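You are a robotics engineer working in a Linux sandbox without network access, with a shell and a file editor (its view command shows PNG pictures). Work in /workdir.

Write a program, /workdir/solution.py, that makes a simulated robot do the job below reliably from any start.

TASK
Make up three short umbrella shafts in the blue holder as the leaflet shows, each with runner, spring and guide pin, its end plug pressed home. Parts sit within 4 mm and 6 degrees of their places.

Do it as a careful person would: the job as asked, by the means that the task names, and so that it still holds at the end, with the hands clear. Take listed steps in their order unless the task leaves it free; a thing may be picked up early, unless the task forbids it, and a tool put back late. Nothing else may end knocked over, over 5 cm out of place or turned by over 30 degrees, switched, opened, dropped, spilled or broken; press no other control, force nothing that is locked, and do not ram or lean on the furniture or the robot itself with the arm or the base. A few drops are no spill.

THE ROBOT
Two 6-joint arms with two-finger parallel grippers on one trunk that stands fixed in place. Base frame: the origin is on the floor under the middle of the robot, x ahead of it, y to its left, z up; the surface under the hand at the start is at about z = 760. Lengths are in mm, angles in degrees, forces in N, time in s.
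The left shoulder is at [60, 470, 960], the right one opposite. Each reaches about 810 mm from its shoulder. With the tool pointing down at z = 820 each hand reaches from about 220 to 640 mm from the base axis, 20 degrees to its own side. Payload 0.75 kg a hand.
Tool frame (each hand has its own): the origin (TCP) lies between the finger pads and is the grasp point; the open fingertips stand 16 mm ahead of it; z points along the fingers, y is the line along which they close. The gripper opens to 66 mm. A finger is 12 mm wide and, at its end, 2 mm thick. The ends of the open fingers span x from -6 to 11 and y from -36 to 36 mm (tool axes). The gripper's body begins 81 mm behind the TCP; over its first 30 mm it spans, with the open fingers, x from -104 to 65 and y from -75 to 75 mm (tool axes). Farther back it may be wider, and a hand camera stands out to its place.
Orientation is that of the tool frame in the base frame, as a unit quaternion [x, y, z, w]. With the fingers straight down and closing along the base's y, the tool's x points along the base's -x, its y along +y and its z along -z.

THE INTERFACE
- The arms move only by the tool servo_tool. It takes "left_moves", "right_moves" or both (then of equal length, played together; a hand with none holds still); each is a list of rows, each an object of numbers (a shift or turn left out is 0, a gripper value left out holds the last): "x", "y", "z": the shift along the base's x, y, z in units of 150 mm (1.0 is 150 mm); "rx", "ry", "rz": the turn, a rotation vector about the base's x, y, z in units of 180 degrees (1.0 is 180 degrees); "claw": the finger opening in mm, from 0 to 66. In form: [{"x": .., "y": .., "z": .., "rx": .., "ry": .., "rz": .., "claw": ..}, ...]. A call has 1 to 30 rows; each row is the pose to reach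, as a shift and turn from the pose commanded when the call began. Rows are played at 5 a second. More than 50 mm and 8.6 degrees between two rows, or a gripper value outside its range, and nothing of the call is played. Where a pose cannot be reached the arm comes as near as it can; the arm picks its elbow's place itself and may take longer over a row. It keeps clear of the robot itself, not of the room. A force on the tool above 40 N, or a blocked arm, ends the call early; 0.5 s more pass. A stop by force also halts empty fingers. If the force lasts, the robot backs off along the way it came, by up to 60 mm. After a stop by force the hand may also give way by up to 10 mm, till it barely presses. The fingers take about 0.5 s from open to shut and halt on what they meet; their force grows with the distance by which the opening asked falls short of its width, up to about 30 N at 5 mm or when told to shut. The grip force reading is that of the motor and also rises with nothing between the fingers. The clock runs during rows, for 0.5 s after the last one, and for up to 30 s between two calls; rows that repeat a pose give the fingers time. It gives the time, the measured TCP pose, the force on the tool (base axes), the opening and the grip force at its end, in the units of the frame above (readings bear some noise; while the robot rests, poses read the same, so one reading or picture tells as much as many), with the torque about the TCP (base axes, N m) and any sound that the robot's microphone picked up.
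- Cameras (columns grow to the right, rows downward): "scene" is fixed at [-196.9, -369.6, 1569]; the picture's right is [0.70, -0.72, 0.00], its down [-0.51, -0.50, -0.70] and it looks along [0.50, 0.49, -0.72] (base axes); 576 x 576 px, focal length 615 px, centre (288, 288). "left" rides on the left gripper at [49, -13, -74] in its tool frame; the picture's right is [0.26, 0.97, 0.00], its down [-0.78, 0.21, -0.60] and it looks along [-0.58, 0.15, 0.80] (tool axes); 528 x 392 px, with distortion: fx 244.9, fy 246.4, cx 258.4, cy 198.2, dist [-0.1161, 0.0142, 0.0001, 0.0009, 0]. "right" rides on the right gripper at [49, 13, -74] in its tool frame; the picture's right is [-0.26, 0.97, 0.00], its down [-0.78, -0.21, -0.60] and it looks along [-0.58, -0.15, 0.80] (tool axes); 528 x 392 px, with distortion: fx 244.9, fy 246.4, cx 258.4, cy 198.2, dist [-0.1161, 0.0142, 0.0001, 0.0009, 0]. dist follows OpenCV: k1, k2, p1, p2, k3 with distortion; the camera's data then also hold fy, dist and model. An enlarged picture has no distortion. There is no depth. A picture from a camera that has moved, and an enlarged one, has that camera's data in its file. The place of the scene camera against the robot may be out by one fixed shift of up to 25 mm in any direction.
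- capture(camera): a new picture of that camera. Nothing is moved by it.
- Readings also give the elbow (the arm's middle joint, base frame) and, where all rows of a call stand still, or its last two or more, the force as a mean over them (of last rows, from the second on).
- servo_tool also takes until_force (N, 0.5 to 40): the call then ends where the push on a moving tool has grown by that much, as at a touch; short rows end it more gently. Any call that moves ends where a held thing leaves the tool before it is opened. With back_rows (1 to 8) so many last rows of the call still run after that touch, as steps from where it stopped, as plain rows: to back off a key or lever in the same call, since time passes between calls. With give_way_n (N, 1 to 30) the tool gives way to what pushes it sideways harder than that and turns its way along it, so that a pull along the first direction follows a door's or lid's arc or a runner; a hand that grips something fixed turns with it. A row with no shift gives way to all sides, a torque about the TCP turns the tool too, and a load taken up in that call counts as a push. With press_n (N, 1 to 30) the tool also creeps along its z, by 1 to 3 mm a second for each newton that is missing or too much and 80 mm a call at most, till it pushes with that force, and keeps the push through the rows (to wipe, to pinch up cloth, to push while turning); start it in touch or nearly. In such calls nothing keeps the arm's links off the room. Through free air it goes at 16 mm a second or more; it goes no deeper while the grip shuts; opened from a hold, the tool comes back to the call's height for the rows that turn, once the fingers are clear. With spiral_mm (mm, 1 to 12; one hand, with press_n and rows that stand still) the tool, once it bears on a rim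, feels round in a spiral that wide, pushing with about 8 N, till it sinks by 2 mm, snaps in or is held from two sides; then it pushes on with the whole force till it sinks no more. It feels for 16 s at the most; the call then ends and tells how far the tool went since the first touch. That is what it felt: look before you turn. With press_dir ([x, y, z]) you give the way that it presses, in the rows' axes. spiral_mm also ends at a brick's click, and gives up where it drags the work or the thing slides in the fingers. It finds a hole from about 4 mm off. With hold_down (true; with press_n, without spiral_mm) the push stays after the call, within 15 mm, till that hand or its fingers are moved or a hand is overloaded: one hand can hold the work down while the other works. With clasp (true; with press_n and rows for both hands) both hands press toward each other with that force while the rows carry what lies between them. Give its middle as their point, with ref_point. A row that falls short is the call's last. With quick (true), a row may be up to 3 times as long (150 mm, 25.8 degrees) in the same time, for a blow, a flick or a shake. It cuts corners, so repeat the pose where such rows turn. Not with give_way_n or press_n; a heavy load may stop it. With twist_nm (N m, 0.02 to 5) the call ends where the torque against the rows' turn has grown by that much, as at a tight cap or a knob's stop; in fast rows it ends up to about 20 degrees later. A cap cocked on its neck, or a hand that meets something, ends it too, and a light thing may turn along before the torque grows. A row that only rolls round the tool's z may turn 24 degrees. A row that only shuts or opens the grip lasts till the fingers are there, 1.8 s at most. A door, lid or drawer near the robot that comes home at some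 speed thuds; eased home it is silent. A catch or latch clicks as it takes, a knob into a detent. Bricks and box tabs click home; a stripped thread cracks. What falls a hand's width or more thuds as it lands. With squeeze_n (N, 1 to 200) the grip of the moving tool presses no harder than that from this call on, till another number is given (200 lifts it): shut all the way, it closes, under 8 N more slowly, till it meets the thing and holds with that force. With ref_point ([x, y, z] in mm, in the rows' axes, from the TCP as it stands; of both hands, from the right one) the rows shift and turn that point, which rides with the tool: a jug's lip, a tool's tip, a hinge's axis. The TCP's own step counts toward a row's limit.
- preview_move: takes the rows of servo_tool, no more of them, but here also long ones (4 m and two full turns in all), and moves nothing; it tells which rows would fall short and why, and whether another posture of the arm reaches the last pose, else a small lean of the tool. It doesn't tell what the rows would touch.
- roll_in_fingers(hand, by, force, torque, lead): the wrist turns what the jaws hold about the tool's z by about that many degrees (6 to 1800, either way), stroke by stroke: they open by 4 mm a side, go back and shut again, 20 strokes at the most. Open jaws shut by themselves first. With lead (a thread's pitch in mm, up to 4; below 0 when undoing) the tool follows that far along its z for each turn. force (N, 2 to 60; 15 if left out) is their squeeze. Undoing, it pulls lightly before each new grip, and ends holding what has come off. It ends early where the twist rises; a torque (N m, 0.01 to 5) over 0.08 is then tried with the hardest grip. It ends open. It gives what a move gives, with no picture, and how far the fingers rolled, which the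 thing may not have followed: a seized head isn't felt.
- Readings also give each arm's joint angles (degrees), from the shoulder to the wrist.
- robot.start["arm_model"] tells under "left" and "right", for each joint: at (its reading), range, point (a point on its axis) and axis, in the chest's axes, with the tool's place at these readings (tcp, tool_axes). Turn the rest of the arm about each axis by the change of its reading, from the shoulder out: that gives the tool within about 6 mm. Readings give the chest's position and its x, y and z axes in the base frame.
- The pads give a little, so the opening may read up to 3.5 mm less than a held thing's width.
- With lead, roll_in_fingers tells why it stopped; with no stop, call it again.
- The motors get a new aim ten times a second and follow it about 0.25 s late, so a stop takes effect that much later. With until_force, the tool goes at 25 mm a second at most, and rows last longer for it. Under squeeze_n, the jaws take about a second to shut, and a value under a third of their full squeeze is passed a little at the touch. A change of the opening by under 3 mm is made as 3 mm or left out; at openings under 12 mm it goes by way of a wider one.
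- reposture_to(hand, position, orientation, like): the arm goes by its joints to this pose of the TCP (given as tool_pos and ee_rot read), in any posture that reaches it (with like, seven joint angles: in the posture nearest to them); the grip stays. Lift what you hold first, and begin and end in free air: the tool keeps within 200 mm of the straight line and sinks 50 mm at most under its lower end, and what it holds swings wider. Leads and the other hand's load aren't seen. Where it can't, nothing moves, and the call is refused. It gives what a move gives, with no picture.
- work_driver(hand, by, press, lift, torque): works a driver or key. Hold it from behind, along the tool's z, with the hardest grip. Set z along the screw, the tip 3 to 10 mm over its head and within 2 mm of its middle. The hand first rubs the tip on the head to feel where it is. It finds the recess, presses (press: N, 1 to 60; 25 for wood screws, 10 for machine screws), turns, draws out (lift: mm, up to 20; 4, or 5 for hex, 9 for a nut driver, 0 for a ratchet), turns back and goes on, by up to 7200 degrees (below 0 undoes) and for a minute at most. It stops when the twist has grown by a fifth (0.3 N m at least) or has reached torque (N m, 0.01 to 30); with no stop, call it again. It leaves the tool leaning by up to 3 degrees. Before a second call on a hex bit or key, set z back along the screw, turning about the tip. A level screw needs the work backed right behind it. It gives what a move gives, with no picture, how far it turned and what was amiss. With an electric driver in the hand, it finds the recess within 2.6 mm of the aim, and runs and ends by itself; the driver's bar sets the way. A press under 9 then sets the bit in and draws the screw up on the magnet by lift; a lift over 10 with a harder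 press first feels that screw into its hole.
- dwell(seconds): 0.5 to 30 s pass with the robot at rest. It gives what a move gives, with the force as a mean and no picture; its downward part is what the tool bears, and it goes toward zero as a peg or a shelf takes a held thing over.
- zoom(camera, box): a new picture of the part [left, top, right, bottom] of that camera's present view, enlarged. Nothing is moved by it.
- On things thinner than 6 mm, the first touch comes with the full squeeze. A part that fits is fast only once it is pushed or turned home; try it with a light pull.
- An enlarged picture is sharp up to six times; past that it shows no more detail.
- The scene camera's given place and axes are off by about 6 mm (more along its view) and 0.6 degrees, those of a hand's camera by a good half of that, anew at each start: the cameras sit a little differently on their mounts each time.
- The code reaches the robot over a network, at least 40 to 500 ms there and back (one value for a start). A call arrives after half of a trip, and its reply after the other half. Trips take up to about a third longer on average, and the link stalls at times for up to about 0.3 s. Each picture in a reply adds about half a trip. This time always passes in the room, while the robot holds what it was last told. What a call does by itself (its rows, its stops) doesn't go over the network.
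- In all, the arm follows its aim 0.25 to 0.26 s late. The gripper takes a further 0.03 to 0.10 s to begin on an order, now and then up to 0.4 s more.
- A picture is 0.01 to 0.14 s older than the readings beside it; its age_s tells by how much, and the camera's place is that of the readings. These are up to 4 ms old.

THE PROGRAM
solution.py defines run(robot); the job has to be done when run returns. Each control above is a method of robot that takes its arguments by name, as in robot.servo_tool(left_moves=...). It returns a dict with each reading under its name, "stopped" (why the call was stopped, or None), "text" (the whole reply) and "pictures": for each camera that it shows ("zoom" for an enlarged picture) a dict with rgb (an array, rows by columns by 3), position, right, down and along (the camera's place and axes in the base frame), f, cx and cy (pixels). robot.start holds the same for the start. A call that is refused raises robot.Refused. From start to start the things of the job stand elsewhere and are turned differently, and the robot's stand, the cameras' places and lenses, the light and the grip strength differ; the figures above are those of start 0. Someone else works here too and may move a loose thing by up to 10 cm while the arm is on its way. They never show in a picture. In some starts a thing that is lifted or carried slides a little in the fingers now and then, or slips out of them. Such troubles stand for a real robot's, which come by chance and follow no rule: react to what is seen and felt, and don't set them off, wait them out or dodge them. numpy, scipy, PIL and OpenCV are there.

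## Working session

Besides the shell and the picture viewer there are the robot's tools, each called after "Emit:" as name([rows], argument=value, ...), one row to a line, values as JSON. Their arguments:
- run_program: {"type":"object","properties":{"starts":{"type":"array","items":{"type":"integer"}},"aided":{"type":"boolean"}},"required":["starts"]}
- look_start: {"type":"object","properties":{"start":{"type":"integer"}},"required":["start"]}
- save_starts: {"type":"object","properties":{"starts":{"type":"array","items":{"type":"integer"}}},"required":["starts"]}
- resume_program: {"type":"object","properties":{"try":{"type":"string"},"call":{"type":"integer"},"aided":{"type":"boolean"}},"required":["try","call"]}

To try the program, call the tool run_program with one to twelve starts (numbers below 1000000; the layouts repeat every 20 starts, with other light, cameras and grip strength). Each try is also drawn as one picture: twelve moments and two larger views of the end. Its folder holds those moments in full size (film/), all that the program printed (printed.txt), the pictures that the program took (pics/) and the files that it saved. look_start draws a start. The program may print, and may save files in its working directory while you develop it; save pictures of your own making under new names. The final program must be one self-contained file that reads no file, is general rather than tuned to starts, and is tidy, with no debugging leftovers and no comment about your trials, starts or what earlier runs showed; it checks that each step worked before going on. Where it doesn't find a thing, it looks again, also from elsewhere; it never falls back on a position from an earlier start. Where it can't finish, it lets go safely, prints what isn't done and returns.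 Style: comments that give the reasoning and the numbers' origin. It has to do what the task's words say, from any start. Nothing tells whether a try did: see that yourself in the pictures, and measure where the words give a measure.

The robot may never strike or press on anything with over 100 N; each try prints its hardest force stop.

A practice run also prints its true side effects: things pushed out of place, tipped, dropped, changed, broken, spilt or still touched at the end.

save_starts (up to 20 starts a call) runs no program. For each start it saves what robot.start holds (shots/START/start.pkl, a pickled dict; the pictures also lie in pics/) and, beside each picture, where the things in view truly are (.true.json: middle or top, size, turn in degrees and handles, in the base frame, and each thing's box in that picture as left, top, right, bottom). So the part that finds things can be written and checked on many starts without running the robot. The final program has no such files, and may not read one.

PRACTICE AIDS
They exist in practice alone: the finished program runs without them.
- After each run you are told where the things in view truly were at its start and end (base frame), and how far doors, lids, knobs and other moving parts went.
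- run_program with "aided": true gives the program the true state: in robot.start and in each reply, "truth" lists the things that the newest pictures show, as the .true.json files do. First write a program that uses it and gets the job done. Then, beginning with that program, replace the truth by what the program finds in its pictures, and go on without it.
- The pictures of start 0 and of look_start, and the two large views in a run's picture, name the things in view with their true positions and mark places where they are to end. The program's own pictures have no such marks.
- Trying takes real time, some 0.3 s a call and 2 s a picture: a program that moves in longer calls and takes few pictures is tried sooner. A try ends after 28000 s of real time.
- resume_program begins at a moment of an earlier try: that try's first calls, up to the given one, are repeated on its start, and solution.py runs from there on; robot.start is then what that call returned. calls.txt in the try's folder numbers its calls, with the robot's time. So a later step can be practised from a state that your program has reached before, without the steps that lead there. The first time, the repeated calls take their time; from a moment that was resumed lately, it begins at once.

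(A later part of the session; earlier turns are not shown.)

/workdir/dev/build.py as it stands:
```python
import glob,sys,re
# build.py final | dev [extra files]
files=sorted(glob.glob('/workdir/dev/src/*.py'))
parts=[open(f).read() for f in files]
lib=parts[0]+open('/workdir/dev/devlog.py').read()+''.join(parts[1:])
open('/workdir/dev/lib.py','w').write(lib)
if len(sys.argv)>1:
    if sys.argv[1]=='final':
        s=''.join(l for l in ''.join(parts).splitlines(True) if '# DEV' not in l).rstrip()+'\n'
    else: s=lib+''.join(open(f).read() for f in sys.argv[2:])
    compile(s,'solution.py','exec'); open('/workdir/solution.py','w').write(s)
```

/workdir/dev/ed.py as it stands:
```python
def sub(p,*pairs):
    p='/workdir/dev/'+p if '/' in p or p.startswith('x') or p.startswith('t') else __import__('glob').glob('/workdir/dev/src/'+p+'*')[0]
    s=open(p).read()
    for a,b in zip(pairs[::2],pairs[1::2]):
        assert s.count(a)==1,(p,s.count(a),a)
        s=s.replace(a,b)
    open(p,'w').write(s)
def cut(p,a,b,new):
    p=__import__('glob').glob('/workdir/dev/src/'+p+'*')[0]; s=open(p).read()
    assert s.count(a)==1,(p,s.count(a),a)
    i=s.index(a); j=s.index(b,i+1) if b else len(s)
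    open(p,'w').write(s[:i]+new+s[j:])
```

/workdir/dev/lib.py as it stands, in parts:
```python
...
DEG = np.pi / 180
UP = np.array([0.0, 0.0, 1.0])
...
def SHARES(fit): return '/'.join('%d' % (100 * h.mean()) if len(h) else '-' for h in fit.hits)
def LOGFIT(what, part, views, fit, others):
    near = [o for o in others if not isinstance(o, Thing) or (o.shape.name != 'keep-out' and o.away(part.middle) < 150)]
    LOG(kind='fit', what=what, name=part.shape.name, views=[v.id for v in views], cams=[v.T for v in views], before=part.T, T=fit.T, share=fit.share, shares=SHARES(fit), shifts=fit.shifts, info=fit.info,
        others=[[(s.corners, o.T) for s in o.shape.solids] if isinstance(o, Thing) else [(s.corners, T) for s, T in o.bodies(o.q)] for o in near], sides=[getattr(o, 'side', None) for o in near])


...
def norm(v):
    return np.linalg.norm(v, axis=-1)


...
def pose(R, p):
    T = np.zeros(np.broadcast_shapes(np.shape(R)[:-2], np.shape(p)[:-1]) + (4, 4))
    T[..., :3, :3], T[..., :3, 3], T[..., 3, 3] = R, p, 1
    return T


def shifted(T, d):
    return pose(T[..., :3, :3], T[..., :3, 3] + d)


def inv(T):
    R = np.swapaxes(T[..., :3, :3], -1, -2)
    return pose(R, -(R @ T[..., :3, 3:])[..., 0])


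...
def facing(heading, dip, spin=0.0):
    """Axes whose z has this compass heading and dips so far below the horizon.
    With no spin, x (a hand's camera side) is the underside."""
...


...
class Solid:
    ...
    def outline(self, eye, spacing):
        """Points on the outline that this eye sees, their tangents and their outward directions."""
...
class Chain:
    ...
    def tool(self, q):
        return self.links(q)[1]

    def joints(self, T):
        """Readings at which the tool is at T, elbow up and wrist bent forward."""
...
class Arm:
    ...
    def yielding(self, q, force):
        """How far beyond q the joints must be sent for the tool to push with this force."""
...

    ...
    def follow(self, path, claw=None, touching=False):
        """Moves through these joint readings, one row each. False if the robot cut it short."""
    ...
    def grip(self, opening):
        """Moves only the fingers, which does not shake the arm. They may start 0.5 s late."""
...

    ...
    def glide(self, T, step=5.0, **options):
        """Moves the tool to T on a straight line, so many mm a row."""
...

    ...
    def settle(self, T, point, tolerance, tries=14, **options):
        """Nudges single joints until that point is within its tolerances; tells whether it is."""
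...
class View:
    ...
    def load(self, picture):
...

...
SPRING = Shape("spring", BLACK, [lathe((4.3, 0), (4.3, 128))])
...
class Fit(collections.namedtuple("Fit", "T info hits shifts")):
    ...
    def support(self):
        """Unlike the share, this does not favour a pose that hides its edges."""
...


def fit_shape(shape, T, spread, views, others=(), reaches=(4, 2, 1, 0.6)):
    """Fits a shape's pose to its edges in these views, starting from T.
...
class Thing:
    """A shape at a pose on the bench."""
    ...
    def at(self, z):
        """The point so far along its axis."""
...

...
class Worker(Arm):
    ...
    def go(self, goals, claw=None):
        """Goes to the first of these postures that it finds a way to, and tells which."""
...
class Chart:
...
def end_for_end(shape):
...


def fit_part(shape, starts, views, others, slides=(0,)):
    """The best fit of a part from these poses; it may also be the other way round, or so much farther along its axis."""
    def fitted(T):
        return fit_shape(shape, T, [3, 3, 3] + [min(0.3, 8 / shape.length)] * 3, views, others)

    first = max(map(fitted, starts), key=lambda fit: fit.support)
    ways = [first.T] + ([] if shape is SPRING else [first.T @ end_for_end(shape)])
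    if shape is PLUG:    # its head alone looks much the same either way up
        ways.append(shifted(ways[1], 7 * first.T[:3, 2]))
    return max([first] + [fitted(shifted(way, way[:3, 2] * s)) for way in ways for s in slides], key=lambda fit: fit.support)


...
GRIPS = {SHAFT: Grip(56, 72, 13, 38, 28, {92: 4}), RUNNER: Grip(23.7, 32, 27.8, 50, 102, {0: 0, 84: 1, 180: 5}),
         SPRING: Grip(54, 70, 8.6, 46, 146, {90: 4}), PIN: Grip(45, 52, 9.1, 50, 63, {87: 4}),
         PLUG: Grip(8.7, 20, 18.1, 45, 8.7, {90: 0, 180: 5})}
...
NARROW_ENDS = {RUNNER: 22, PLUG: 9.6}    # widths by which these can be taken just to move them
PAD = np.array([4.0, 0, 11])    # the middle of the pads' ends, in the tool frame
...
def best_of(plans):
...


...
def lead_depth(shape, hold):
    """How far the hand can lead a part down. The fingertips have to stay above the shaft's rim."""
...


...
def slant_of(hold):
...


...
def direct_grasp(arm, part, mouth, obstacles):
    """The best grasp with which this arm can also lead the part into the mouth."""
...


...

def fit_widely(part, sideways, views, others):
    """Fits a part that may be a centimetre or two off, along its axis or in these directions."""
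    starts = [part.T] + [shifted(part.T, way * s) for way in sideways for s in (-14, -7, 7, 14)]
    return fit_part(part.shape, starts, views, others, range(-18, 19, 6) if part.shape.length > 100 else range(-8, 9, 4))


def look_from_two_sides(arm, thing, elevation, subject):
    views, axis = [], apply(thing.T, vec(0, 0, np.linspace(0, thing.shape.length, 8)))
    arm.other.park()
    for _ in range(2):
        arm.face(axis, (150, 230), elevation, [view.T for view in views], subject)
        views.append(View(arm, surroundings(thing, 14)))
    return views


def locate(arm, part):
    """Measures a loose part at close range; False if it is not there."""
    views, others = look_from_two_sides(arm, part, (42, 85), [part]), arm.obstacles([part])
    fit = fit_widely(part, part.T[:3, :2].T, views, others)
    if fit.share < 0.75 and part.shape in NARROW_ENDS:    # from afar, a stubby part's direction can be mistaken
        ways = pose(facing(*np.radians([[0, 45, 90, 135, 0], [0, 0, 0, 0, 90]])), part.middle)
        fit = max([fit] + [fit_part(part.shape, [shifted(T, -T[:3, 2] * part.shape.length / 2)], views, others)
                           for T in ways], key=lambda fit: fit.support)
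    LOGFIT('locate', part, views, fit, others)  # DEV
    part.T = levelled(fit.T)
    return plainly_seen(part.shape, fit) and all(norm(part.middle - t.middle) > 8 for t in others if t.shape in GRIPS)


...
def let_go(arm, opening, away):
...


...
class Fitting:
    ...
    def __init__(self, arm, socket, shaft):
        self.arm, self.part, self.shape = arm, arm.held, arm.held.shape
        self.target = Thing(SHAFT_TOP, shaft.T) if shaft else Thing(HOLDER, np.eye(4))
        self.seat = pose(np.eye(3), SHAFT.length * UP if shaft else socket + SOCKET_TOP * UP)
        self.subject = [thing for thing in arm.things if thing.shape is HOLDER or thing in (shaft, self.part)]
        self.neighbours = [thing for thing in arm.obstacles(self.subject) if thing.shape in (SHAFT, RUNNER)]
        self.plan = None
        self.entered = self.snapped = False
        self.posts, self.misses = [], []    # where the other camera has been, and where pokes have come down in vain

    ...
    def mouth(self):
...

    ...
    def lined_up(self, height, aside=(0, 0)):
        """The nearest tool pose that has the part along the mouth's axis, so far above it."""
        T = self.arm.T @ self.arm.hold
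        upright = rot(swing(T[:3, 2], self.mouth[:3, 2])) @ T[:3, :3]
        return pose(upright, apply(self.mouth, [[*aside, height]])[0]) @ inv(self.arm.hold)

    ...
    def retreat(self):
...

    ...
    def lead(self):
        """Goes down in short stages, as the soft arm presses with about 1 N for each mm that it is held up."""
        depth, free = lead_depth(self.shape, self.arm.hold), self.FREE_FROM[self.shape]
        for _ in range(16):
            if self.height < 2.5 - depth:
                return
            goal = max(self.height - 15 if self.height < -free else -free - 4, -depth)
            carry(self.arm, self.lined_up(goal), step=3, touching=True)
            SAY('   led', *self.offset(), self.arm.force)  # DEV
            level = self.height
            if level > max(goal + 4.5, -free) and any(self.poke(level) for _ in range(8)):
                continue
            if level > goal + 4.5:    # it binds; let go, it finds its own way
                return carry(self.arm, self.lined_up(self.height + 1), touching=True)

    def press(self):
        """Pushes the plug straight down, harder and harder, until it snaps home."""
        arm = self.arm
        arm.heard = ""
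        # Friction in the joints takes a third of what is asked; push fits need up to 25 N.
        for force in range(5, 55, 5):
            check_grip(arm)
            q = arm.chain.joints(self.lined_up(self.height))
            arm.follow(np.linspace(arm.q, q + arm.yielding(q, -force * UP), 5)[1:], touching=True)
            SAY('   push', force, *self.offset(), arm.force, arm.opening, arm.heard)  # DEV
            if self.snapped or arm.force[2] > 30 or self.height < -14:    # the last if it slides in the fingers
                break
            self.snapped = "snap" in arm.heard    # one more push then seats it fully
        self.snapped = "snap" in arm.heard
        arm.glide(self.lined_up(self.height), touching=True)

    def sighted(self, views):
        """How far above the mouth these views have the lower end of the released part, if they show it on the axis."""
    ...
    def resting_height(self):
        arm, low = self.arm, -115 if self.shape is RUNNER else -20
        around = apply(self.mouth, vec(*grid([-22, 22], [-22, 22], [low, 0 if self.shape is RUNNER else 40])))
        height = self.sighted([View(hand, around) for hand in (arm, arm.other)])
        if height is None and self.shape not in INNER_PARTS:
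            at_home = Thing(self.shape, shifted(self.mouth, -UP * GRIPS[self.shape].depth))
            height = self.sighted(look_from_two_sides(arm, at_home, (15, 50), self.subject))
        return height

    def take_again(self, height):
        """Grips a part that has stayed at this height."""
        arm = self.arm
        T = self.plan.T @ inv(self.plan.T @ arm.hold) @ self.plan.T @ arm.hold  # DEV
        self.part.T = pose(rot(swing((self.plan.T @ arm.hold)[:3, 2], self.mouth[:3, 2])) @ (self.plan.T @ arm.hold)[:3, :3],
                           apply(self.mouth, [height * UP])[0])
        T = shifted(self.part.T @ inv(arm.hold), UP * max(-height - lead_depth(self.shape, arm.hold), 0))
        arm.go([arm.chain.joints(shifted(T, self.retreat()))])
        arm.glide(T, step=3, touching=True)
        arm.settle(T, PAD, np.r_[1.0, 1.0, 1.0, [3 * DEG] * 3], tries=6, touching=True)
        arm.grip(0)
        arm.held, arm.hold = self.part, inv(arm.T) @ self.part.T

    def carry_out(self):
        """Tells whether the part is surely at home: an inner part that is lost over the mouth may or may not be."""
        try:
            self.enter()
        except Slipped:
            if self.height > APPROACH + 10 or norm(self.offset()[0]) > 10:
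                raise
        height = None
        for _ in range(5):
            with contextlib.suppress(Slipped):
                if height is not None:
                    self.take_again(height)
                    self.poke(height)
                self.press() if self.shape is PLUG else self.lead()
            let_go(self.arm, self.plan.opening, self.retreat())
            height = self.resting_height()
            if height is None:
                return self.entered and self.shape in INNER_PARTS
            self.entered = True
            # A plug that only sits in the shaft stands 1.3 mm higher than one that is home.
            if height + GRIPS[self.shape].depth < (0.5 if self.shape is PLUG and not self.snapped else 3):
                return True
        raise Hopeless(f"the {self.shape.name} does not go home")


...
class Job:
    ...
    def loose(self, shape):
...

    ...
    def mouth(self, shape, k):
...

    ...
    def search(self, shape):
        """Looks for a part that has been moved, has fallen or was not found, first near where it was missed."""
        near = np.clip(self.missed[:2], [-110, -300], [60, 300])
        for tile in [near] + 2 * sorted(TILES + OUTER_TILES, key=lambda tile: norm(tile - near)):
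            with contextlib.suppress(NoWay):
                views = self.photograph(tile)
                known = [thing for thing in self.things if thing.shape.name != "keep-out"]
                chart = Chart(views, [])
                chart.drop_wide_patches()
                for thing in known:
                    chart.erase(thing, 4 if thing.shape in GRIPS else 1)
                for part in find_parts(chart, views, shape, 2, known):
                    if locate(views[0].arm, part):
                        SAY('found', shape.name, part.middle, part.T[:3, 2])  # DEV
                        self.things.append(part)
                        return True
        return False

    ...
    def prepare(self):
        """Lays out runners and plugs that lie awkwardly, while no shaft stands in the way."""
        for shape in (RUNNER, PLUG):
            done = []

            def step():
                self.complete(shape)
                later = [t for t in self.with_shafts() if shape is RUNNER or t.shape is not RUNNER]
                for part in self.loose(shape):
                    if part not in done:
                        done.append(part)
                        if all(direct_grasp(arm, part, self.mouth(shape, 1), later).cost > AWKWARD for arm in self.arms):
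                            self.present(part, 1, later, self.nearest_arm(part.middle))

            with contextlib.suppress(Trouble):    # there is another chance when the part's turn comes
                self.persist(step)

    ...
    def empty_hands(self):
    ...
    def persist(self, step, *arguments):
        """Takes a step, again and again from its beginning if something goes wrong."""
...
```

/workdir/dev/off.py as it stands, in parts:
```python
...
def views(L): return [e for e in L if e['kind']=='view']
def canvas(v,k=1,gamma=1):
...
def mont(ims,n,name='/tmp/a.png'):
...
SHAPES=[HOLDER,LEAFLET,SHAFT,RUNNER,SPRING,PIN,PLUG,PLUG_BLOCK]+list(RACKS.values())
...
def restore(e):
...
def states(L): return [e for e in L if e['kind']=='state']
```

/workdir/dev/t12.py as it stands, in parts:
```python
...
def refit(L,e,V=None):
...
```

```bash
cd /workdir/dev; cat > /tmp/e.py <<'E'
import sys; sys.path.insert(0,'/workdir/dev')
from ed import *
cut('60','def fit_widely','def look_from_two','''def fit_widely(part, sideways, views, others, more_starts=()):
    """Fits a part that may be a centimetre or two off, along its axis or in these directions."""
    slides = range(-18, 19, 6) if part.shape.length > 100 else range(-8, 9, 4)
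    fit = fit_part(part.shape, [part.T], views, others, slides)
    if fit.least_share > 0.72:
        return fit
    starts = [shifted(part.T, way * s) for way in sideways for s in (-14, -7, 7, 14)]
    fits = [fit_part(part.shape, starts, views, others, slides)] + [fit_part(part.shape, [T], views, others) for T in more_starts]
    return max([fit] + fits, key=lambda fit: fit.support)


''')
cut('60','    fit = fit_widely(part, part.T[:3, :2].T',"    LOGFIT('locate'",'''    # From afar, a stubby part's direction can be mistaken altogether.
    ways = pose(facing(*np.radians([[0, 45, 90, 135, 0], [0, 0, 0, 0, 90]])), part.middle) @ pose(np.eye(3), -part.shape.length / 2 * UP)
    fit = fit_widely(part, part.T[:3, :2].T, views, others, ways if part.shape in NARROW_ENDS else ())
''')
sub('60','''        T = self.arm.T @ self.arm.hold
        upright''','''        T = (self.arm.T if self.arm.held else self.released) @ self.arm.hold
        upright''','        self.plan = None\n','        self.plan = self.released = None\n',
'for _ in range(8)):\n                continue','for _ in range(20)):\n                continue',
'''            arm.follow(np.linspace(arm.q, q + arm.yielding(q, -force * UP), 5)[1:], touching=True)
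''','''            pushed = arm.follow(np.linspace(arm.q, q + arm.yielding(q, -force * UP), 5)[1:], touching=True)
''','if self.snapped or arm.force[2] > 30 or self.height < -14:','if self.snapped or not pushed or arm.force[2] > 30 or self.height < -14:',
'''            height = self.sighted(look_from_two_sides(arm, at_home, (15, 50), self.subject))
''','''            with contextlib.suppress(NoWay):
                height = self.sighted(look_from_two_sides(arm, at_home, (15, 50), self.subject))
''')
cut('60','    def take_again','    def carry_out','''    def take_again(self, height):
        """Grips a part that has stayed at this height."""
        arm = self.arm
        T = self.lined_up(max(height, -lead_depth(self.shape, arm.hold)))
        arm.go([arm.chain.joints(shifted(T, self.retreat()))])
        arm.glide(T, step=3, touching=True)
        arm.settle(T, PAD, np.r_[1, 1, 1, [3 * DEG] * 3], tries=6, touching=True)
        arm.grip(0)
        arm.held, arm.hold = self.part, inv(arm.T) @ self.lined_up(height) @ arm.hold

''')
sub('60','''            with contextlib.suppress(Slipped):
                if height''','''            with contextlib.suppress(Trouble):    # a look will tell what has come of it
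                if height''','''            let_go(self.arm, self.plan.opening, self.retreat())
''','''            if self.arm.held:
                self.released = self.arm.T
                let_go(self.arm, self.plan.opening, self.retreat())
''')
sub('70','''        with contextlib.suppress(Trouble):
            self.empty_hands()''','''        with contextlib.suppress(Trouble):
            self.persist(self.empty_hands)''')
E
python3 /tmp/e.py; cat > t21.py <<'E'
from t12 import *
S={s.name:s for s in SHAPES}
for r in sys.argv[1:]:
    L=load(r); V={x['id']:x for x in views(L)}; first=False; tt=[]
    for e in L:
        if e['kind']=='grasp': first=True
        if e['kind']=='fit' and (e['what']=='locate' or (e['what']=='held' and first)):
            vs,oth=refit(L,e,V); p=Thing(S[e['name']],e['before']); t=time.time()
            if e['what']=='held': first=False; f=fit_widely(p,[np.cross(vs[0].tool[:3,1],p.T[:3,2])],vs,oth)
            else:
                ways = pose(facing(*np.radians([[0, 45, 90, 135, 0], [0, 0, 0, 0, 90]])), p.middle) @ pose(np.eye(3), -p.shape.length / 2 * UP)
                f=fit_widely(p,p.T[:3,:2].T,vs,oth,ways if p.shape in NARROW_ENDS else ())
            tt.append(time.time()-t); d=Thing(p.shape,f.T).at(5)-Thing(p.shape,e['T']).at(5)
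            if norm(d)>.8 or f.least_share<.45: print(r,e['what'],e['name'],e['views'],e['shares'],SHARES(f),'%.2f'%f.least_share,d,'%.2f'%(f.T[:3,2]@e['T'][:3,2]),flush=True)
    print(r,len(tt),np.mean(tt))
E
python3 t21.py 19_20 19_21 19_23 19_31 > /tmp/o1 2>&1 & sleep 3; python3 t21.py 19_24 19_25 19_30 19_28 > /tmp/o2 2>&1; wait; cat /tmp/o1 /tmp/o2
```

```text
19_20 held shaft [44, 45] 54/53 53/59 0.54 [-0.78  0.16  0.81] 1.00
19_20 held shaft [55, 56] 58/65 73/62 0.63 [-0.3  -0.23  0.86] 1.00
19_20 locate shaft [63, 64] 91/75 87/76 0.77 [0.68 0.35 0.29] 1.00
19_20 held shaft [66, 67] 42/45 75/80 0.76 [ 0.04  0.07 -6.69] 1.00
19_20 held spring [133, 134] 71/66 72/71 0.71 [ 0.11  0.14 -1.23] 1.00
19_20 35 0.9360301290239607
19_21 locate end plug [45, 46] 14/55 91/51 0.52 [-4.65  1.93  4.23] 1.00
19_21 held shaft [60, 61] 57/62 60/70 0.61 [-0.91  0.2   0.54] 1.00
19_21 held spring [131, 132] 60/67 62/74 0.62 [ 0.27 -0.04  0.78] 1.00
19_21 21 1.162719420024327
19_23 locate end plug [38, 39] 0/0 0/0 0.00 [0. 0. 0.] 1.00
19_23 held shaft [64, 65] 78/60 80/71 0.72 [-0.5  -0.09  1.2 ] 1.00
19_23 held spring [136, 137] 74/60 65/63 0.64 [  0.02  -0.16 -15.2 ] 1.00
19_23 31 1.2036312626254173
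19_31 locate shaft [49, 50] 84/82 84/82 0.82 [-0.19  0.14  0.81] 1.00
19_31 locate shaft [71, 72] 76/37 72/82 0.73 [ 2.2  -1.72  9.84] 1.00
19_31 held shaft [74, 75] 68/10 71/80 0.72 [-2.8  -0.91  0.83] 1.00
19_31 held runner [98, 99] 53/72 72/72 0.73 [-0.94  0.07  0.8 ] 1.00
19_31 32 1.3815030232071877
19_24 locate shaft [56, 57] 88/78 86/78 0.79 [ 0.69 -0.3  -0.74] 1.00
19_24 held shaft [59, 60] 65/55 62/67 0.62 [-0.38  0.82  0.05] 1.00
19_24 18 1.2631213267644246
19_25 held spring [126, 127] 53/86 54/93 0.54 [-0.08 -0.04  3.19] 1.00
19_25 locate spring [147, 148] 80/82 82/80 0.80 [ 0.6   1.49 -1.59] 1.00
19_25 29 0.9653195841559048
19_30 held runner [94, 95] 59/63 61/69 0.61 [-0.96 -0.63  1.06] 1.00
19_30 held runner [106, 107] 62/56 64/61 0.61 [-0.89 -0.61  1.16] 1.00
19_30 held spring [117, 118] 73/72 68/78 0.69 [-0.01 -0.   -1.27] 1.00
19_30 held guide pin [153, 154] 54/30 80/76 0.76 [-4.23  0.63  4.12] 1.00
19_30 28 1.3366004909787859
19_28 held runner [104, 105] 65/64 61/66 0.61 [ 0.41 -0.61  0.35] 1.00
19_28 held runner [148, 149] 62/64 63/64 0.64 [ 1.1  -0.12 -0.93] 1.00
19_28 27 1.5550498609189634
```

```bash
cd /workdir/dev; cat > /tmp/p.py <<'E'
import sys; sys.path.insert(0,'/workdir/dev')
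from t12 import *
S={s.name:s for s in SHAPES}; ims=[]
for r,vid in (('19_23',136),('19_25',126)):
    L=load(r); V={x['id']:x for x in views(L)}
    e=[e for e in L if e['kind']=='fit' and e['what']=='held' and e['views'][0]==vid][0]
    vs,oth=refit(L,e,V); p=Thing(SPRING,e['T'])
    for s in range(-18,19,3):
        f=fit_shape(SPRING,shifted(p.T,p.T[:3,2]*s),[3,3,3,.06,.06,.06],vs,oth); print(r,s,(f.T-p.T)[2,3].round(1),SHARES(f),[len(h) for h in f.hits],f.support.round(1))
    ims+=[outline(canvas(v,.7,.7),v,SPRING,e['T']) for v in vs]
mont(ims,4)
E
python3 /tmp/p.py
```

```text
19_23 -18 -17.7 64/60 [145, 155] 97.3
19_23 -15 -15.3 63/60 [146, 163] 99.5
19_23 -12 -12.2 62/59 [147, 157] 94.3
19_23 -9 -12.0 62/59 [147, 157] 95.1
19_23 -6 -4.0 68/62 [140, 141] 100.1
19_23 -3 -3.7 69/62 [140, 141] 100.4
19_23 0 0.0 72/64 [130, 133] 101.8
19_23 3 3.1 70/66 [126, 127] 97.3
19_23 6 7.9 70/73 [116, 117] 97.3
19_23 9 9.6 69/69 [112, 113] 89.1
19_23 12 10.8 69/67 [110, 113] 86.2
19_23 15 14.1 73/71 [104, 105] 88.5
19_23 18 16.7 71/70 [98, 101] 81.8
19_25 -18 -16.6 55/71 [147, 167] 105.9
19_25 -15 -16.1 49/71 [146, 159] 95.3
19_25 -12 -12.7 58/72 [148, 160] 110.7
19_25 -9 -8.5 57/76 [147, 151] 110.1
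19_25 -6 -6.7 48/77 [149, 147] 97.6
19_25 -3 -1.5 52/87 [139, 136] 109.9
19_25 0 -0.7 50/87 [139, 135] 106.3
19_25 3 3.4 54/93 [130, 127] 112.2
19_25 6 5.4 57/89 [126, 123] 107.2
19_25 9 7.3 54/89 [123, 119] 100.0
19_25 12 12.6 49/88 [112, 109] 85.6
19_25 15 13.3 50/90 [111, 107] 87.5
19_25 18 18.1 53/84 [98, 99] 77.2
```

View /tmp/a.png

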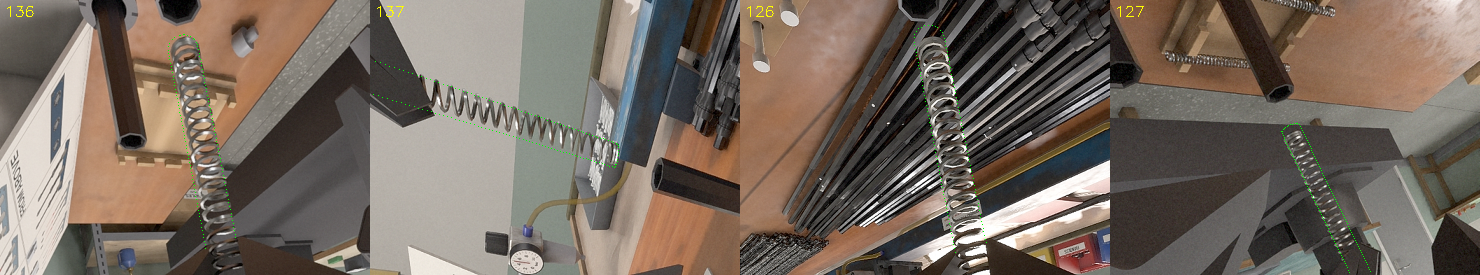

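```bash
cd /workdir/dev; python3 - <<'E'
from ed import *
sub('50','''    return max([first] + [fitted(shifted(way, way[:3, 2] * s)) for way in ways for s in slides], key=lambda fit: fit.support)
''','''    # Clutter beyond a long part's end lends it a little support, so a slide has to earn more than that.
    fits = [(first, 0)] + [(fitted(shifted(way, way[:3, 2] * s)), abs(s)) for way in ways for s in slides]
    return max(fits, key=lambda each: each[0].support - 0.7 * each[1])[0]
''')
E
cat > t22.py <<'E'
from off import *
for r in sys.argv[1:]:
    L=load(r); seen=set(); out=[]
    for st in states(L):
        job=restore(st); n=sum(len(f) for f in job.fitted)
        if n in seen or n>14 or n==0: continue
        seen.add(n); shape=list(GRIPS)[n//3]; k=n%3
        if not job.loose(shape): continue
        p=best_of(direct_grasp(a,part,job.mouth(shape,k),job.things) for part in job.loose(shape) for a in job.arms)
        if np.isinf(p.cost): out.append(f'{shape.name[-4:]}{k} inf'); continue
        h=inv(p.T)@p.part.T
        if shape is SPRING and h[0,2]>0: h=h@end_for_end(SPRING)
        out.append('%s%d %s %.1f s%.0f d%.0f'%(shape.name[-4:],k,p.arm.side[0],p.cost,slant_of(h),lead_depth(shape,h)))
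    print(r,' | '.join(out),flush=True)
E
python3 t22.py 19_20 19_21 19_23 > /tmp/o1 2>&1 & sleep 3; python3 t22.py 19_24 19_25 19_30 > /tmp/o2 2>&1; wait; cat /tmp/o1 /tmp/o2
```

```text
19_20 haft1 l 0.2 s40 d28 | haft2 l 0.7 s34 d28 | nner0 r 0.0 s54 d102 | nner1 r 0.1 s46 d102 | nner2 l 0.2 s46 d102 | ring0 r 0.1 s46 d48 | ring1 r 0.3 s46 d47 | ring2 r 0.6 s46 d48 |  pin0 r 0.0 s54 d35 |  pin1 r 0.0 s54 d36 |  pin2 r 0.3 s46 d35 | plug0 r 0.9 s34 d9 | plug1 l 3.6 s15 d9 | plug2 l 5.4 s22 d9
19_21 haft1 l 0.3 s34 d28 | haft2 l 0.4 s34 d28 | nner0 l 0.1 s46 d102 | nner1 r 0.1 s46 d102 | nner2 l 0.2 s46 d102 | ring0 r 0.1 s46 d47
19_23 haft1 l 0.4 s34 d28 | haft2 l 0.4 s34 d28 | nner0 r 0.0 s54 d102 | nner1 r 0.1 s46 d102 | nner2 r 0.0 s54 d102 | ring0 r 0.1 s46 d48 | ring1 r 0.1 s46 d47 | ring2 r 0.3 s46 d48 |  pin0 r 0.0 s46 d33 |  pin1 r 0.0 s46 d35 |  pin2 r 0.1 s46 d34 | plug0 l 1.2 s40 d9
19_24 haft1 l 1.2 s34 d28 | haft2 l 1.2 s40 d28 | nner0 r 0.0 s46 d102 | nner1 l 0.2 s46 d102 | nner2 l 0.3 s46 d102 | ring0 r 0.3 s46 d47
19_25 haft1 l 0.4 s34 d28 | haft2 l 0.4 s34 d28 | nner0 r 0.0 s54 d102 | nner1 r 0.0 s46 d102 | nner2 l 0.2 s46 d102 | ring0 r 0.2 s46 d48 | ring1 r 0.2 s46 d47 | ring2 r 0.3 s46 d47 |  pin0 r 0.0 s54 d34 |  pin1 r 0.0 s46 d36 |  pin2 r 0.3 s46 d37 | plug0 l 0.0 s46 d9
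19_30 haft1 l 0.3 s40 d28 | haft2 l 0.4 s40 d28 | nner0 r 0.0 s46 d102 | nner1 l 0.1 s46 d102 | nner2 l 0.2 s46 d102 | ring0 r 0.1 s46 d48 | ring1 r 0.6 s40 d47 | ring2 l 1.0 s46 d47 |  pin0 r 0.1 s46 d36 |  pin1 r 0.3 s46 d33 |  pin2 r 2.7 s22 d38
```

```bash
cd /workdir/dev; python3 build.py dev
```

```text
(no output)
```

Emit:
run_program(starts=[22,26,27,29,32,33], aided=true)

```text
start 22: the program ran to its end; ended at 2035 s after 872 calls; force stops 0; side effects: none; picture: runs/020_start22/film.png
truly, at the start (base frame, mm): short shaft middle [357.0, 220.0, 780.0], turned 1.0 degrees; wide runner middle [425.0, 31.0, 776.0], turned -107.0 degrees; short spring middle [370.0, -222.0, 780.0], turned -12.0 degrees; white guide pin middle [511.0, -190.0, 790.0], turned -85.0 degrees; short shaft middle [394.0, 221.0, 780.0], turned 1.0 degrees; wide runner middle [455.0, -57.0, 776.0], turned 64.0 degrees; short spring middle [407.0, -230.0, 780.0], turned -12.0 degrees; white guide pin middle [514.0, -234.0, 790.0], turned -85.0 degrees; short shaft middle [431.0, 221.0, 780.0], turned 1.0 degrees; wide runner middle [371.0, -126.0, 776.0], turned 81.0 degrees; short spring middle [443.0, -237.0, 780.0], turned -12.0 degrees; white guide pin middle [518.0, -279.0, 790.0], turned -85.0 degrees; grey end plug middle [404.0, 83.0, 769.0], turned 176.0 degrees; grey end plug middle [372.0, -20.0, 778.0], turned -90.0 degrees; grey end plug middle [418.0, -128.0, 769.0], turned -164.0 degrees; wooden spring rest middle [407.0, -230.0, 771.0], turned -102.0 degrees
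truly, at the end (base frame, mm): short shaft middle [512.0, -90.0, 843.0], turned -11.0 degrees; wide runner middle [513.0, 50.0, 832.0], turned -127.0 degrees; short spring middle [513.0, 49.0, 836.0], turned -101.0 degrees; short shaft middle [512.0, -20.0, 843.0], turned 19.0 degrees; wide runner middle [512.0, -20.0, 832.0], turned 79.0 degrees; short spring middle [513.0, -90.0, 836.0], turned -55.0 degrees; short shaft middle [512.0, 50.0, 843.0], turned 29.0 degrees; wide runner middle [513.0, -90.0, 832.0], turned 147.0 degrees; short spring middle [512.0, -20.0, 836.0], turned 27.0 degrees; grey end plug middle [512.0, -90.0, 920.0], turned 167.0 degrees; grey end plug middle [512.0, -20.0, 920.0], turned 142.0 degrees; grey end plug middle [512.0, 50.0, 920.0], turned 178.0 degrees; leaflet middle [590.0, 322.0, 893.0], turned -94.0 degrees; wooden spring rest middle [406.0, -230.0, 771.0], turned -103.0 degrees; wooden shaft rest middle [393.0, 221.0, 771.0], turned -89.0 degrees; wooden guide block middle [515.0, -237.0, 772.0], turned -87.0 degrees
SOUND 456 heard: thud
SOUND 498 heard: thud
SOUND 771 heard: snap
SOUND 816 heard: snap
SOUND 864 heard: snap
All three shafts are made up.

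start 26: the program ran to its end; ended at 2524 s after 984 calls; force stops 0; side effects: none; picture: runs/020_start26/film.png
truly, at the start (base frame, mm): short shaft middle [256.0, 258.0, 780.0], turned -1.0 degrees; wide runner middle [470.0, 70.0, 776.0], turned 121.0 degrees; short spring middle [284.0, -233.0, 780.0], turned 17.0 degrees; white guide pin middle [437.0, -151.0, 790.0], turned -93.0 degrees; short shaft middle [293.0, 257.0, 780.0], turned -1.0 degrees; wide runner middle [351.0, 52.0, 776.0], turned -83.0 degrees; short spring middle [319.0, -221.0, 780.0], turned 17.0 degrees; white guide pin middle [435.0, -196.0, 790.0], turned -93.0 degrees; short shaft middle [330.0, 256.0, 780.0], turned -1.0 degrees; wide runner middle [395.0, -86.0, 776.0], turned 162.0 degrees; short spring middle [355.0, -210.0, 780.0], turned 17.0 degrees; white guide pin middle [433.0, -241.0, 790.0], turned -93.0 degrees; grey end plug middle [321.0, 149.0, 769.0], turned -180.0 degrees; grey end plug middle [276.0, 46.0, 778.0], turned -91.0 degrees; grey end plug middle [335.0, -16.0, 769.0], turned 71.0 degrees; wooden shaft rest middle [293.0, 257.0, 771.0], turned -91.0 degrees
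truly, at the end (base frame, mm): short shaft middle [412.0, 100.0, 843.0], turned -5.0 degrees; wide runner middle [411.0, 30.0, 832.0], turned 162.0 degrees; white guide pin middle [413.0, 100.0, 881.0], turned 104.0 degrees; short shaft middle [412.0, 30.0, 843.0], turned 27.0 degrees; wide runner middle [412.0, -41.0, 832.0], turned 60.0 degrees; short spring middle [411.0, 29.0, 836.0], turned -17.0 degrees; white guide pin middle [412.0, -41.0, 881.0], turned 81.0 degrees; short shaft middle [412.0, -40.0, 843.0], turned 20.0 degrees; wide runner middle [412.0, 100.0, 832.0], turned -179.0 degrees; short spring middle [413.0, 100.0, 836.0], turned -6.0 degrees; grey end plug middle [412.0, 30.0, 920.0], turned 165.0 degrees; grey end plug middle [412.0, -40.0, 920.0], turned 42.0 degrees; grey end plug middle [412.0, 100.0, 920.0], turned -24.0 degrees; leaflet middle [480.0, 380.0, 893.0], turned -88.0 degrees; wooden shaft rest middle [292.0, 257.0, 771.0], turned -91.0 degrees; wooden spring rest middle [321.0, -221.0, 771.0], turned -72.0 degrees
Trying again: the end plug is not where it was last seen.
STOP stopped in row 10 (left hand): the held thing left the tool; the commanded pose is now the measured one []
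SOUND 185 stopped in row 10 (left hand): the held thing left the tool; the commanded pose is now the measured one
Trying again: the left arm was stopped with the shaft.
Trying again: the shaft does not go in.
SOUND 877 heard: snap
SOUND 932 heard: snap
SOUND 975 heard: snap
All three shafts are made up.

start 27: the program ran to its end; ended at 1921 s after 803 calls; force stops 0; side effects: none; picture: runs/020_start27/film.png
truly, at the start (base frame, mm): short shaft middle [281.0, 279.0, 780.0], turned -8.0 degrees; wide runner middle [478.0, 113.0, 776.0], turned 105.0 degrees; short spring middle [261.0, -191.0, 780.0], turned 8.0 degrees; white guide pin middle [432.0, -124.0, 790.0], turned -88.0 degrees; short shaft middle [317.0, 274.0, 780.0], turned -8.0 degrees; wide runner middle [333.0, -15.0, 776.0], turned -92.0 degrees; short spring middle [298.0, -186.0, 780.0], turned 8.0 degrees; white guide pin middle [433.0, -169.0, 790.0], turned -88.0 degrees; short shaft middle [354.0, 268.0, 780.0], turned -8.0 degrees; wide runner middle [266.0, -50.0, 776.0], turned 169.0 degrees; short spring middle [335.0, -180.0, 780.0], turned 8.0 degrees; white guide pin middle [435.0, -214.0, 790.0], turned -88.0 degrees; grey end plug middle [355.0, 71.0, 769.0], turned -152.0 degrees; grey end plug middle [269.0, 65.0, 778.0], turned -97.0 degrees; grey end plug middle [329.0, -86.0, 769.0], turned 64.0 degrees; wooden spring rest middle [298.0, -186.0, 771.0], turned -82.0 degrees
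truly, at the end (base frame, mm): short shaft middle [412.0, 30.0, 843.0], turned 28.0 degrees; wide runner middle [412.0, 100.0, 832.0], turned 117.0 degrees; short spring middle [411.0, 29.0, 836.0], turned 35.0 degrees; short shaft middle [412.0, 100.0, 843.0], turned 35.0 degrees; wide runner middle [412.0, 29.0, 832.0], turned -87.0 degrees; short spring middle [412.0, -40.0, 836.0], turned -36.0 degrees; white guide pin middle [411.0, 29.0, 881.0], turned 122.0 degrees; short shaft middle [412.0, -40.0, 843.0], turned 19.0 degrees; wide runner middle [412.0, -41.0, 832.0], turned -71.0 degrees; short spring middle [412.0, 100.0, 836.0], turned 36.0 degrees; white guide pin middle [412.0, -40.0, 881.0], turned 164.0 degrees; grey end plug middle [412.0, 100.0, 920.0], turned 36.0 degrees; grey end plug middle [412.0, 30.0, 920.0], turned 46.0 degrees; grey end plug middle [412.0, -40.0, 920.0], turned 179.0 degrees; leaflet middle [492.0, 370.0, 893.0], turned -91.0 degrees; wooden shaft rest middle [316.0, 274.0, 771.0], turned -98.0 degrees
Trying again: the end plug is not where it was last seen.
SOUND 482 heard: thud
SOUND 717 heard: snap
SOUND 758 heard: snap
SOUND 795 heard: snap
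All three shafts are made up.

start 29: the program ran to its end; ended at 1950 s after 857 calls; force stops 0; side effects: none; picture: runs/020_start29/film.png
truly, at the start (base frame, mm): short shaft middle [332.0, 278.0, 780.0], turned 1.0 degrees; wide runner middle [389.0, 59.0, 776.0], turned 29.0 degrees; short spring middle [327.0, -205.0, 780.0], turned 20.0 degrees; white guide pin middle [469.0, -167.0, 790.0], turned -93.0 degrees; short shaft middle [369.0, 278.0, 780.0], turned 1.0 degrees; wide runner middle [404.0, 135.0, 776.0], turned -172.0 degrees; short spring middle [362.0, -193.0, 780.0], turned 20.0 degrees; white guide pin middle [467.0, -212.0, 790.0], turned -93.0 degrees; short shaft middle [406.0, 279.0, 780.0], turned 1.0 degrees; wide runner middle [383.0, -26.0, 776.0], turned 118.0 degrees; short spring middle [397.0, -180.0, 780.0], turned 20.0 degrees; white guide pin middle [464.0, -257.0, 790.0], turned -93.0 degrees; grey end plug middle [315.0, 137.0, 769.0], turned -165.0 degrees; grey end plug middle [322.0, 30.0, 778.0], turned -90.0 degrees; grey end plug middle [294.0, -68.0, 769.0], turned -145.0 degrees; wooden spring rest middle [362.0, -193.0, 771.0], turned -70.0 degrees
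truly, at the end (base frame, mm): short shaft middle [462.0, -40.0, 843.0], turned 15.0 degrees; wide runner middle [462.0, 100.0, 832.0], turned 24.0 degrees; short spring middle [463.0, 99.0, 836.0], turned 32.0 degrees; white guide pin middle [463.0, 30.0, 881.0], turned -27.0 degrees; short shaft middle [462.0, 30.0, 843.0], turned 26.0 degrees; wide runner middle [462.0, 30.0, 832.0], turned 126.0 degrees; short spring middle [462.0, 30.0, 836.0], turned 6.0 degrees; white guide pin middle [462.0, -40.0, 881.0], turned 53.0 degrees; short shaft middle [462.0, 100.0, 843.0], turned 29.0 degrees; wide runner middle [462.0, -40.0, 832.0], turned 125.0 degrees; short spring middle [461.0, -40.0, 836.0], turned -31.0 degrees; white guide pin middle [463.0, 99.0, 881.0], turned -12.0 degrees; grey end plug middle [462.0, -40.0, 920.0], turned 172.0 degrees; grey end plug middle [462.0, 30.0, 920.0], turned -78.0 degrees; grey end plug middle [462.0, 100.0, 920.0], turned -168.0 degrees; leaflet middle [543.0, 385.0, 893.0], turned -90.0 degrees
SOUND 775 heard: snap
SOUND 812 heard: snap
SOUND 848 heard: snap
All three shafts are made up.

start 32: the program ran to its end; ended at 1126 s after 425 calls; force stops 0; side effects: none; picture: runs/020_start32/film.png
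truly, at the start (base frame, mm): short shaft middle [266.0, 170.0, 780.0], turned -2.0 degrees; wide runner middle [341.0, 45.0, 776.0], turned 73.0 degrees; short spring middle [286.0, -259.0, 780.0], turned 0.0 degrees; white guide pin middle [407.0, -258.0, 790.0], turned -89.0 degrees; short shaft middle [303.0, 169.0, 780.0], turned -2.0 degrees; wide runner middle [235.0, 30.0, 776.0], turned 30.0 degrees; short spring middle [323.0, -259.0, 780.0], turned 0.0 degrees; white guide pin middle [408.0, -303.0, 790.0], turned -89.0 degrees; short shaft middle [340.0, 168.0, 780.0], turned -2.0 degrees; wide runner middle [351.0, -113.0, 776.0], turned -78.0 degrees; short spring middle [360.0, -259.0, 780.0], turned 0.0 degrees; white guide pin middle [409.0, -348.0, 790.0], turned -89.0 degrees; grey end plug middle [414.0, 59.0, 769.0], turned 93.0 degrees; grey end plug middle [318.0, -61.0, 769.0], turned -137.0 degrees; grey end plug middle [300.0, -168.0, 769.0], turned -94.0 degrees; wooden guide block middle [409.0, -303.0, 772.0], turned -89.0 degrees
truly, at the end (base frame, mm): short shaft middle [412.0, -140.0, 843.0], turned -22.0 degrees; wide runner middle [341.0, 45.0, 776.0], turned 73.0 degrees; short spring middle [286.0, -259.0, 780.0], turned 0.0 degrees; white guide pin middle [407.0, -258.0, 790.0], turned -89.0 degrees; short shaft middle [412.0, -70.0, 843.0], turned 14.0 degrees; wide runner middle [413.0, -139.0, 832.0], turned 26.0 degrees; short spring middle [323.0, -259.0, 780.0], turned 0.0 degrees; white guide pin middle [408.0, -303.0, 790.0], turned -89.0 degrees; short shaft middle [412.0, 0.0, 843.0], turned 21.0 degrees; wide runner middle [351.0, -113.0, 776.0], turned -78.0 degrees; short spring middle [360.0, -259.0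, 780.0], turned 0.0 degrees; white guide pin middle [409.0, -348.0, 790.0], turned -89.0 degrees; grey end plug middle [286.0, -168.0, 769.0], turned -150.0 degrees; grey end plug middle [284.0, 57.0, 769.0], turned 155.0 degrees; grey end plug middle [321.0, -150.0, 769.0], turned -141.0 degrees; leaflet middle [481.0, 291.0, 893.0], turned -92.0 degrees
Trying again: no room for the right hand's camera.
Trying again: no room for the right hand's camera.
Trying again: no room for the right hand's camera.
Trying again: no room for the right hand's camera.
Trying again: no room for the right hand's camera.
Trying again: no room for the right hand's camera.
Trying again: no room for the right hand's camera.
Stopped: no room for the right hand's camera.
Not done: runner 2, runner 3, spring 1, spring 2, spring 3, guide pin 1, guide pin 2, guide pin 3, end plug 1, end plug 2, end plug 3.

start 33: the program ran to its end; ended at 2160 s after 922 calls; force stops 0; side effects: none; picture: runs/020_start33/film.png
truly, at the start (base frame, mm): short shaft middle [311.0, 348.0, 780.0], turned 10.0 degrees; wide runner middle [391.0, 237.0, 776.0], turned -16.0 degrees; short spring middle [323.0, -76.0, 780.0], turned -8.0 degrees; white guide pin middle [453.0, -17.0, 790.0], turned -82.0 degrees; short shaft middle [348.0, 354.0, 780.0], turned 10.0 degrees; wide runner middle [396.0, 125.0, 776.0], turned -103.0 degrees; short spring middle [360.0, -81.0, 780.0], turned -8.0 degrees; white guide pin middle [459.0, -61.0, 790.0], turned -82.0 degrees; short shaft middle [384.0, 361.0, 780.0], turned 10.0 degrees; wide runner middle [330.0, 29.0, 776.0], turned -91.0 degrees; short spring middle [396.0, -86.0, 780.0], turned -8.0 degrees; white guide pin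 middle [466.0, -106.0, 790.0], turned -82.0 degrees; grey end plug middle [340.0, 234.0, 769.0], turned -142.0 degrees; grey end plug middle [328.0, 133.0, 778.0], turned -80.0 degrees; grey end plug middle [390.0, 17.0, 769.0], turned -52.0 degrees; wooden shaft rest middle [348.0, 354.0, 771.0], turned -80.0 degrees
truly, at the end (base frame, mm): short shaft middle [462.0, 60.0, 843.0], turned 35.0 degrees; wide runner middle [463.0, 60.0, 832.0], turned -47.0 degrees; white guide pin middle [462.0, 61.0, 881.0], turned -84.0 degrees; short shaft middle [462.0, 200.0, 843.0], turned 35.0 degrees; wide runner middle [462.0, 130.0, 832.0], turned -123.0 degrees; short spring middle [461.0, 129.0, 836.0], turned -9.0 degrees; white guide pin middle [462.0, 129.0, 881.0], turned -83.0 degrees; short shaft middle [462.0, 130.0, 843.0], turned 34.0 degrees; wide runner middle [463.0, 201.0, 832.0], turned -101.0 degrees; short spring middle [462.0, 200.0, 836.0], turned -14.0 degrees; grey end plug middle [462.0, 60.0, 920.0], turned -152.0 degrees; grey end plug middle [462.0, 130.0, 920.0], turned -76.0 degrees; grey end plug middle [462.0, 200.0, 920.0], turned 160.0 degrees; leaflet middle [535.0, 479.0, 893.0], turned -88.0 degrees; wooden shaft rest middle [348.0, 354.0, 771.0], turned -80.0 degrees; wooden plug block middle [328.0, 132.0, 768.0], turned -80.0 degrees
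SOUND 500 heard: thud
SOUND 539 heard: thud
SOUND 586 heard: thud
Trying again: the end plug is not where it was last seen.
SOUND 815 heard: snap
SOUND 848 heard: snap
SOUND 913 heard: snap
All three shafts are made up.
```

```bash
cd /workdir/runs; grep -vE 'led|settled|poked' 020_start32/say.txt | cut -c1-150 | tail -n 45; echo; grep -n -B6 -A14 'stopped with' 020_start26/say.txt | cut -c1-150
```

```text
94 244s present end plug 1 [-94.0,8.5,10.0] [1.0,-0.3,-0.0] inf left
94 255s   shift 1.6
115 295s present end plug 1 [-128.6,126.4,10.3] [0.4,0.9,0.0] 1.4 left
122 313s present end plug 1 [-113.2,-98.5,9.3] [-1.0,0.2,0.0] 4.4 right
122 323s   shift 2.6
139 359s present end plug 1 [-91.5,-80.3,9.2] [-0.6,0.8,-0.0] 0.9 right
146 377s present end plug 1 [1.2,129.7,9.4] [1.0,0.1,-0.0] inf left
146 392s   shift 6.7
168 437s present end plug 1 [-126.3,-97.2,9.4] [-0.5,0.9,0.0] 1.2 right
174 458s present shaft 0 [-146.4,239.1,20.8] [-0.0,-1.0,-0.0] 0.8 left
187 486s    v53 95/81 60/89 moved [-0.6,0.1,-0.3] [-0.2,-0.2] mouth [-0.0,-0.0] off [-0.9,0.8] 17.3
190 490s    v55 81/67 57/73 moved [0.2,-0.1,-0.1] [0.0,0.1] mouth [-0.0,-0.0] off [0.8,1.8] 4.7
207 509s    v57 69/57 52/83 moved [-0.4,-0.5,1.0] [-0.3,-0.5] mouth [-0.0,-0.0] off [-0.7,0.4] -6.4
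213 517s    rest v59 68/79 0.74 108.0 -25.8
219 535s present shaft 1 [-109.3,238.0,20.6] [-0.0,-1.0,0.0] 0.4 left
231 563s    v64 100/70 63/66 moved [-1.4,-0.7,0.1] [-0.2,0.1] mouth [-0.0,0.0] off [-2.3,-2.6] 18.4
234 568s    v66 97/59 63/42 moved [-0.4,0.0,0.7] [0.1,1.5] mouth [-0.0,0.0] off [-1.4,1.1] 5.6
251 589s    v68 88/59 71/54 moved [-0.5,-0.1,0.1] [0.0,0.6] mouth [-0.0,0.0] off [-1.6,-0.6] -3.1
257 598s    rest v70 60/59 0.60 57.9 -24.7
292 647s    rest v72 59/63 0.61 59.9 -25.0
297 661s present shaft 2 [-71.3,236.9,19.9] [-0.0,-1.0,-0.0] 0.9 left
308 690s    v77 100/76 86/62 moved [-2.3,-0.8,-0.6] [-0.4,1.7] mouth [0.0,-0.0] off [-2.8,-1.2] 16.4
311 695s    v79 94/75 62/68 moved [0.0,-0.1,0.1] [0.1,-1.1] mouth [0.0,-0.0] off [0.3,1.1] 4.6
328 717s    v81 78/66 76/78 moved [0.2,0.1,-0.1] [0.1,0.1] mouth [-0.0,-0.0] off [0.5,-0.8] -2.1
343 734s    v83 71/68 75/80 moved [-0.1,0.1,0.0] [-0.1,0.2] mouth [0.0,-0.0] off [0.2,-0.3] -2.0
351 743s    v85 73/71 75/70 moved [-0.1,-0.0,-0.2] [-0.2,0.1] mouth [-0.0,-0.0] off [-0.8,-0.1] -5.8
357 751s    rest v87 72/71 0.72 77.7 -27.1
365 776s present runner 0 [-177.5,100.3,16.5] [0.0,0.0,1.0] 0.0 right
377 803s    v92 77/86 74/62 moved [-0.6,0.2,-0.0] [1.3,2.6] mouth [0.3,0.0] off [-2.0,1.4] 16.9
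380 808s    v94 79/65 69/59 moved [0.4,0.2,0.2] [0.9,-1.2] mouth [0.1,-0.2] off [-0.1,-0.0] 5.6
393 822s    v96 100/82 58/58 moved [-0.1,-0.3,-0.1] [-0.7,0.6] mouth [-0.1,-0.0] off [-0.1,-0.0] -5.5
421 866s    rest v98 74/82 0.77 90.6 -101.8
423 875s TROUBLE no room for the right hand's camera
423 879s TROUBLE no room for the right hand's camera
423 882s TROUBLE no room for the right hand's camera
423 885s TROUBLE no room for the right hand's camera
423 887s TROUBLE no room for the right hand's camera
423 890s TROUBLE no room for the right hand's camera
423 894s TROUBLE no room for the right hand's camera
423 896s TROUBLE no room for the right hand's camera
425 909s END

13-163 453s    poked [0.6,0.1] -2.5
14-165 454s    v58 82/54 66/72 moved [-0.3,0.2,-0.2] [0.5,0.5] mouth [-0.0,-0.0] off [0.3,0.3] -2.7
15-166 457s    led [0.2,0.3] -17.2 [-0.2,0.8,-1.5]
16-167 459s    led [0.4,-0.0] -27.1 [1.7,-7.6,1.1]
17-171 463s    rest v60 64/73 0.70 108.9 -25.6
18-178 483s present shaft 1 [-156.4,227.6,20.8] [-0.0,-1.0,0.0] 0.4 left
19:185 495s TROUBLE the left arm was stopped with the shaft
20-197 519s found shaft [-157.3,230.2,20.8] [-0.0,-1.0,-0.0]
21-202 533s present shaft 1 [-119.2,226.9,21.0] [-0.0,-1.0,-0.0] 0.4 left
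22-214 560s    v73 92/76 75/87 moved [0.1,-0.0,-2.0] [-0.4,-0.3] mouth [-0.0,-0.0] off [0.4,-0.7] 16.6
23-217 564s    v75 92/71 80/58 moved [-0.1,0.4,-1.1] [0.1,0.1] mouth [-0.0,-0.0] off [-0.1,0.6] 5.6
24-222 572s    settled [-0.3,0.1] 2.2 aim [0.0,0.0]
25-223 573s    poked [0.6,0.8] -5.3
26-225 575s    v77 90/69 79/67 moved [-0.1,-0.5,0.0] [0.1,0.1] mouth [-0.0,-0.0] off [0.6,0.3] -5.3
27-226 577s    led [-0.1,0.7] -17.1 [0.7,0.9,-0.8]
28-227 579s    led [0.7,-0.1] -27.0 [-0.5,-1.1,2.5]
29-231 583s    rest v79 78/68 0.73 116.8 -26.1
30-238 603s present shaft 2 [-157.2,229.9,20.9] [-0.0,-1.0,-0.0] 0.5 left
31-250 632s    v84 -/84 82/83 UNSURE
32-256 648s    v86 -/61 81/81 UNSURE
33-262 665s    v88 -/66 81/68 UNSURE
```

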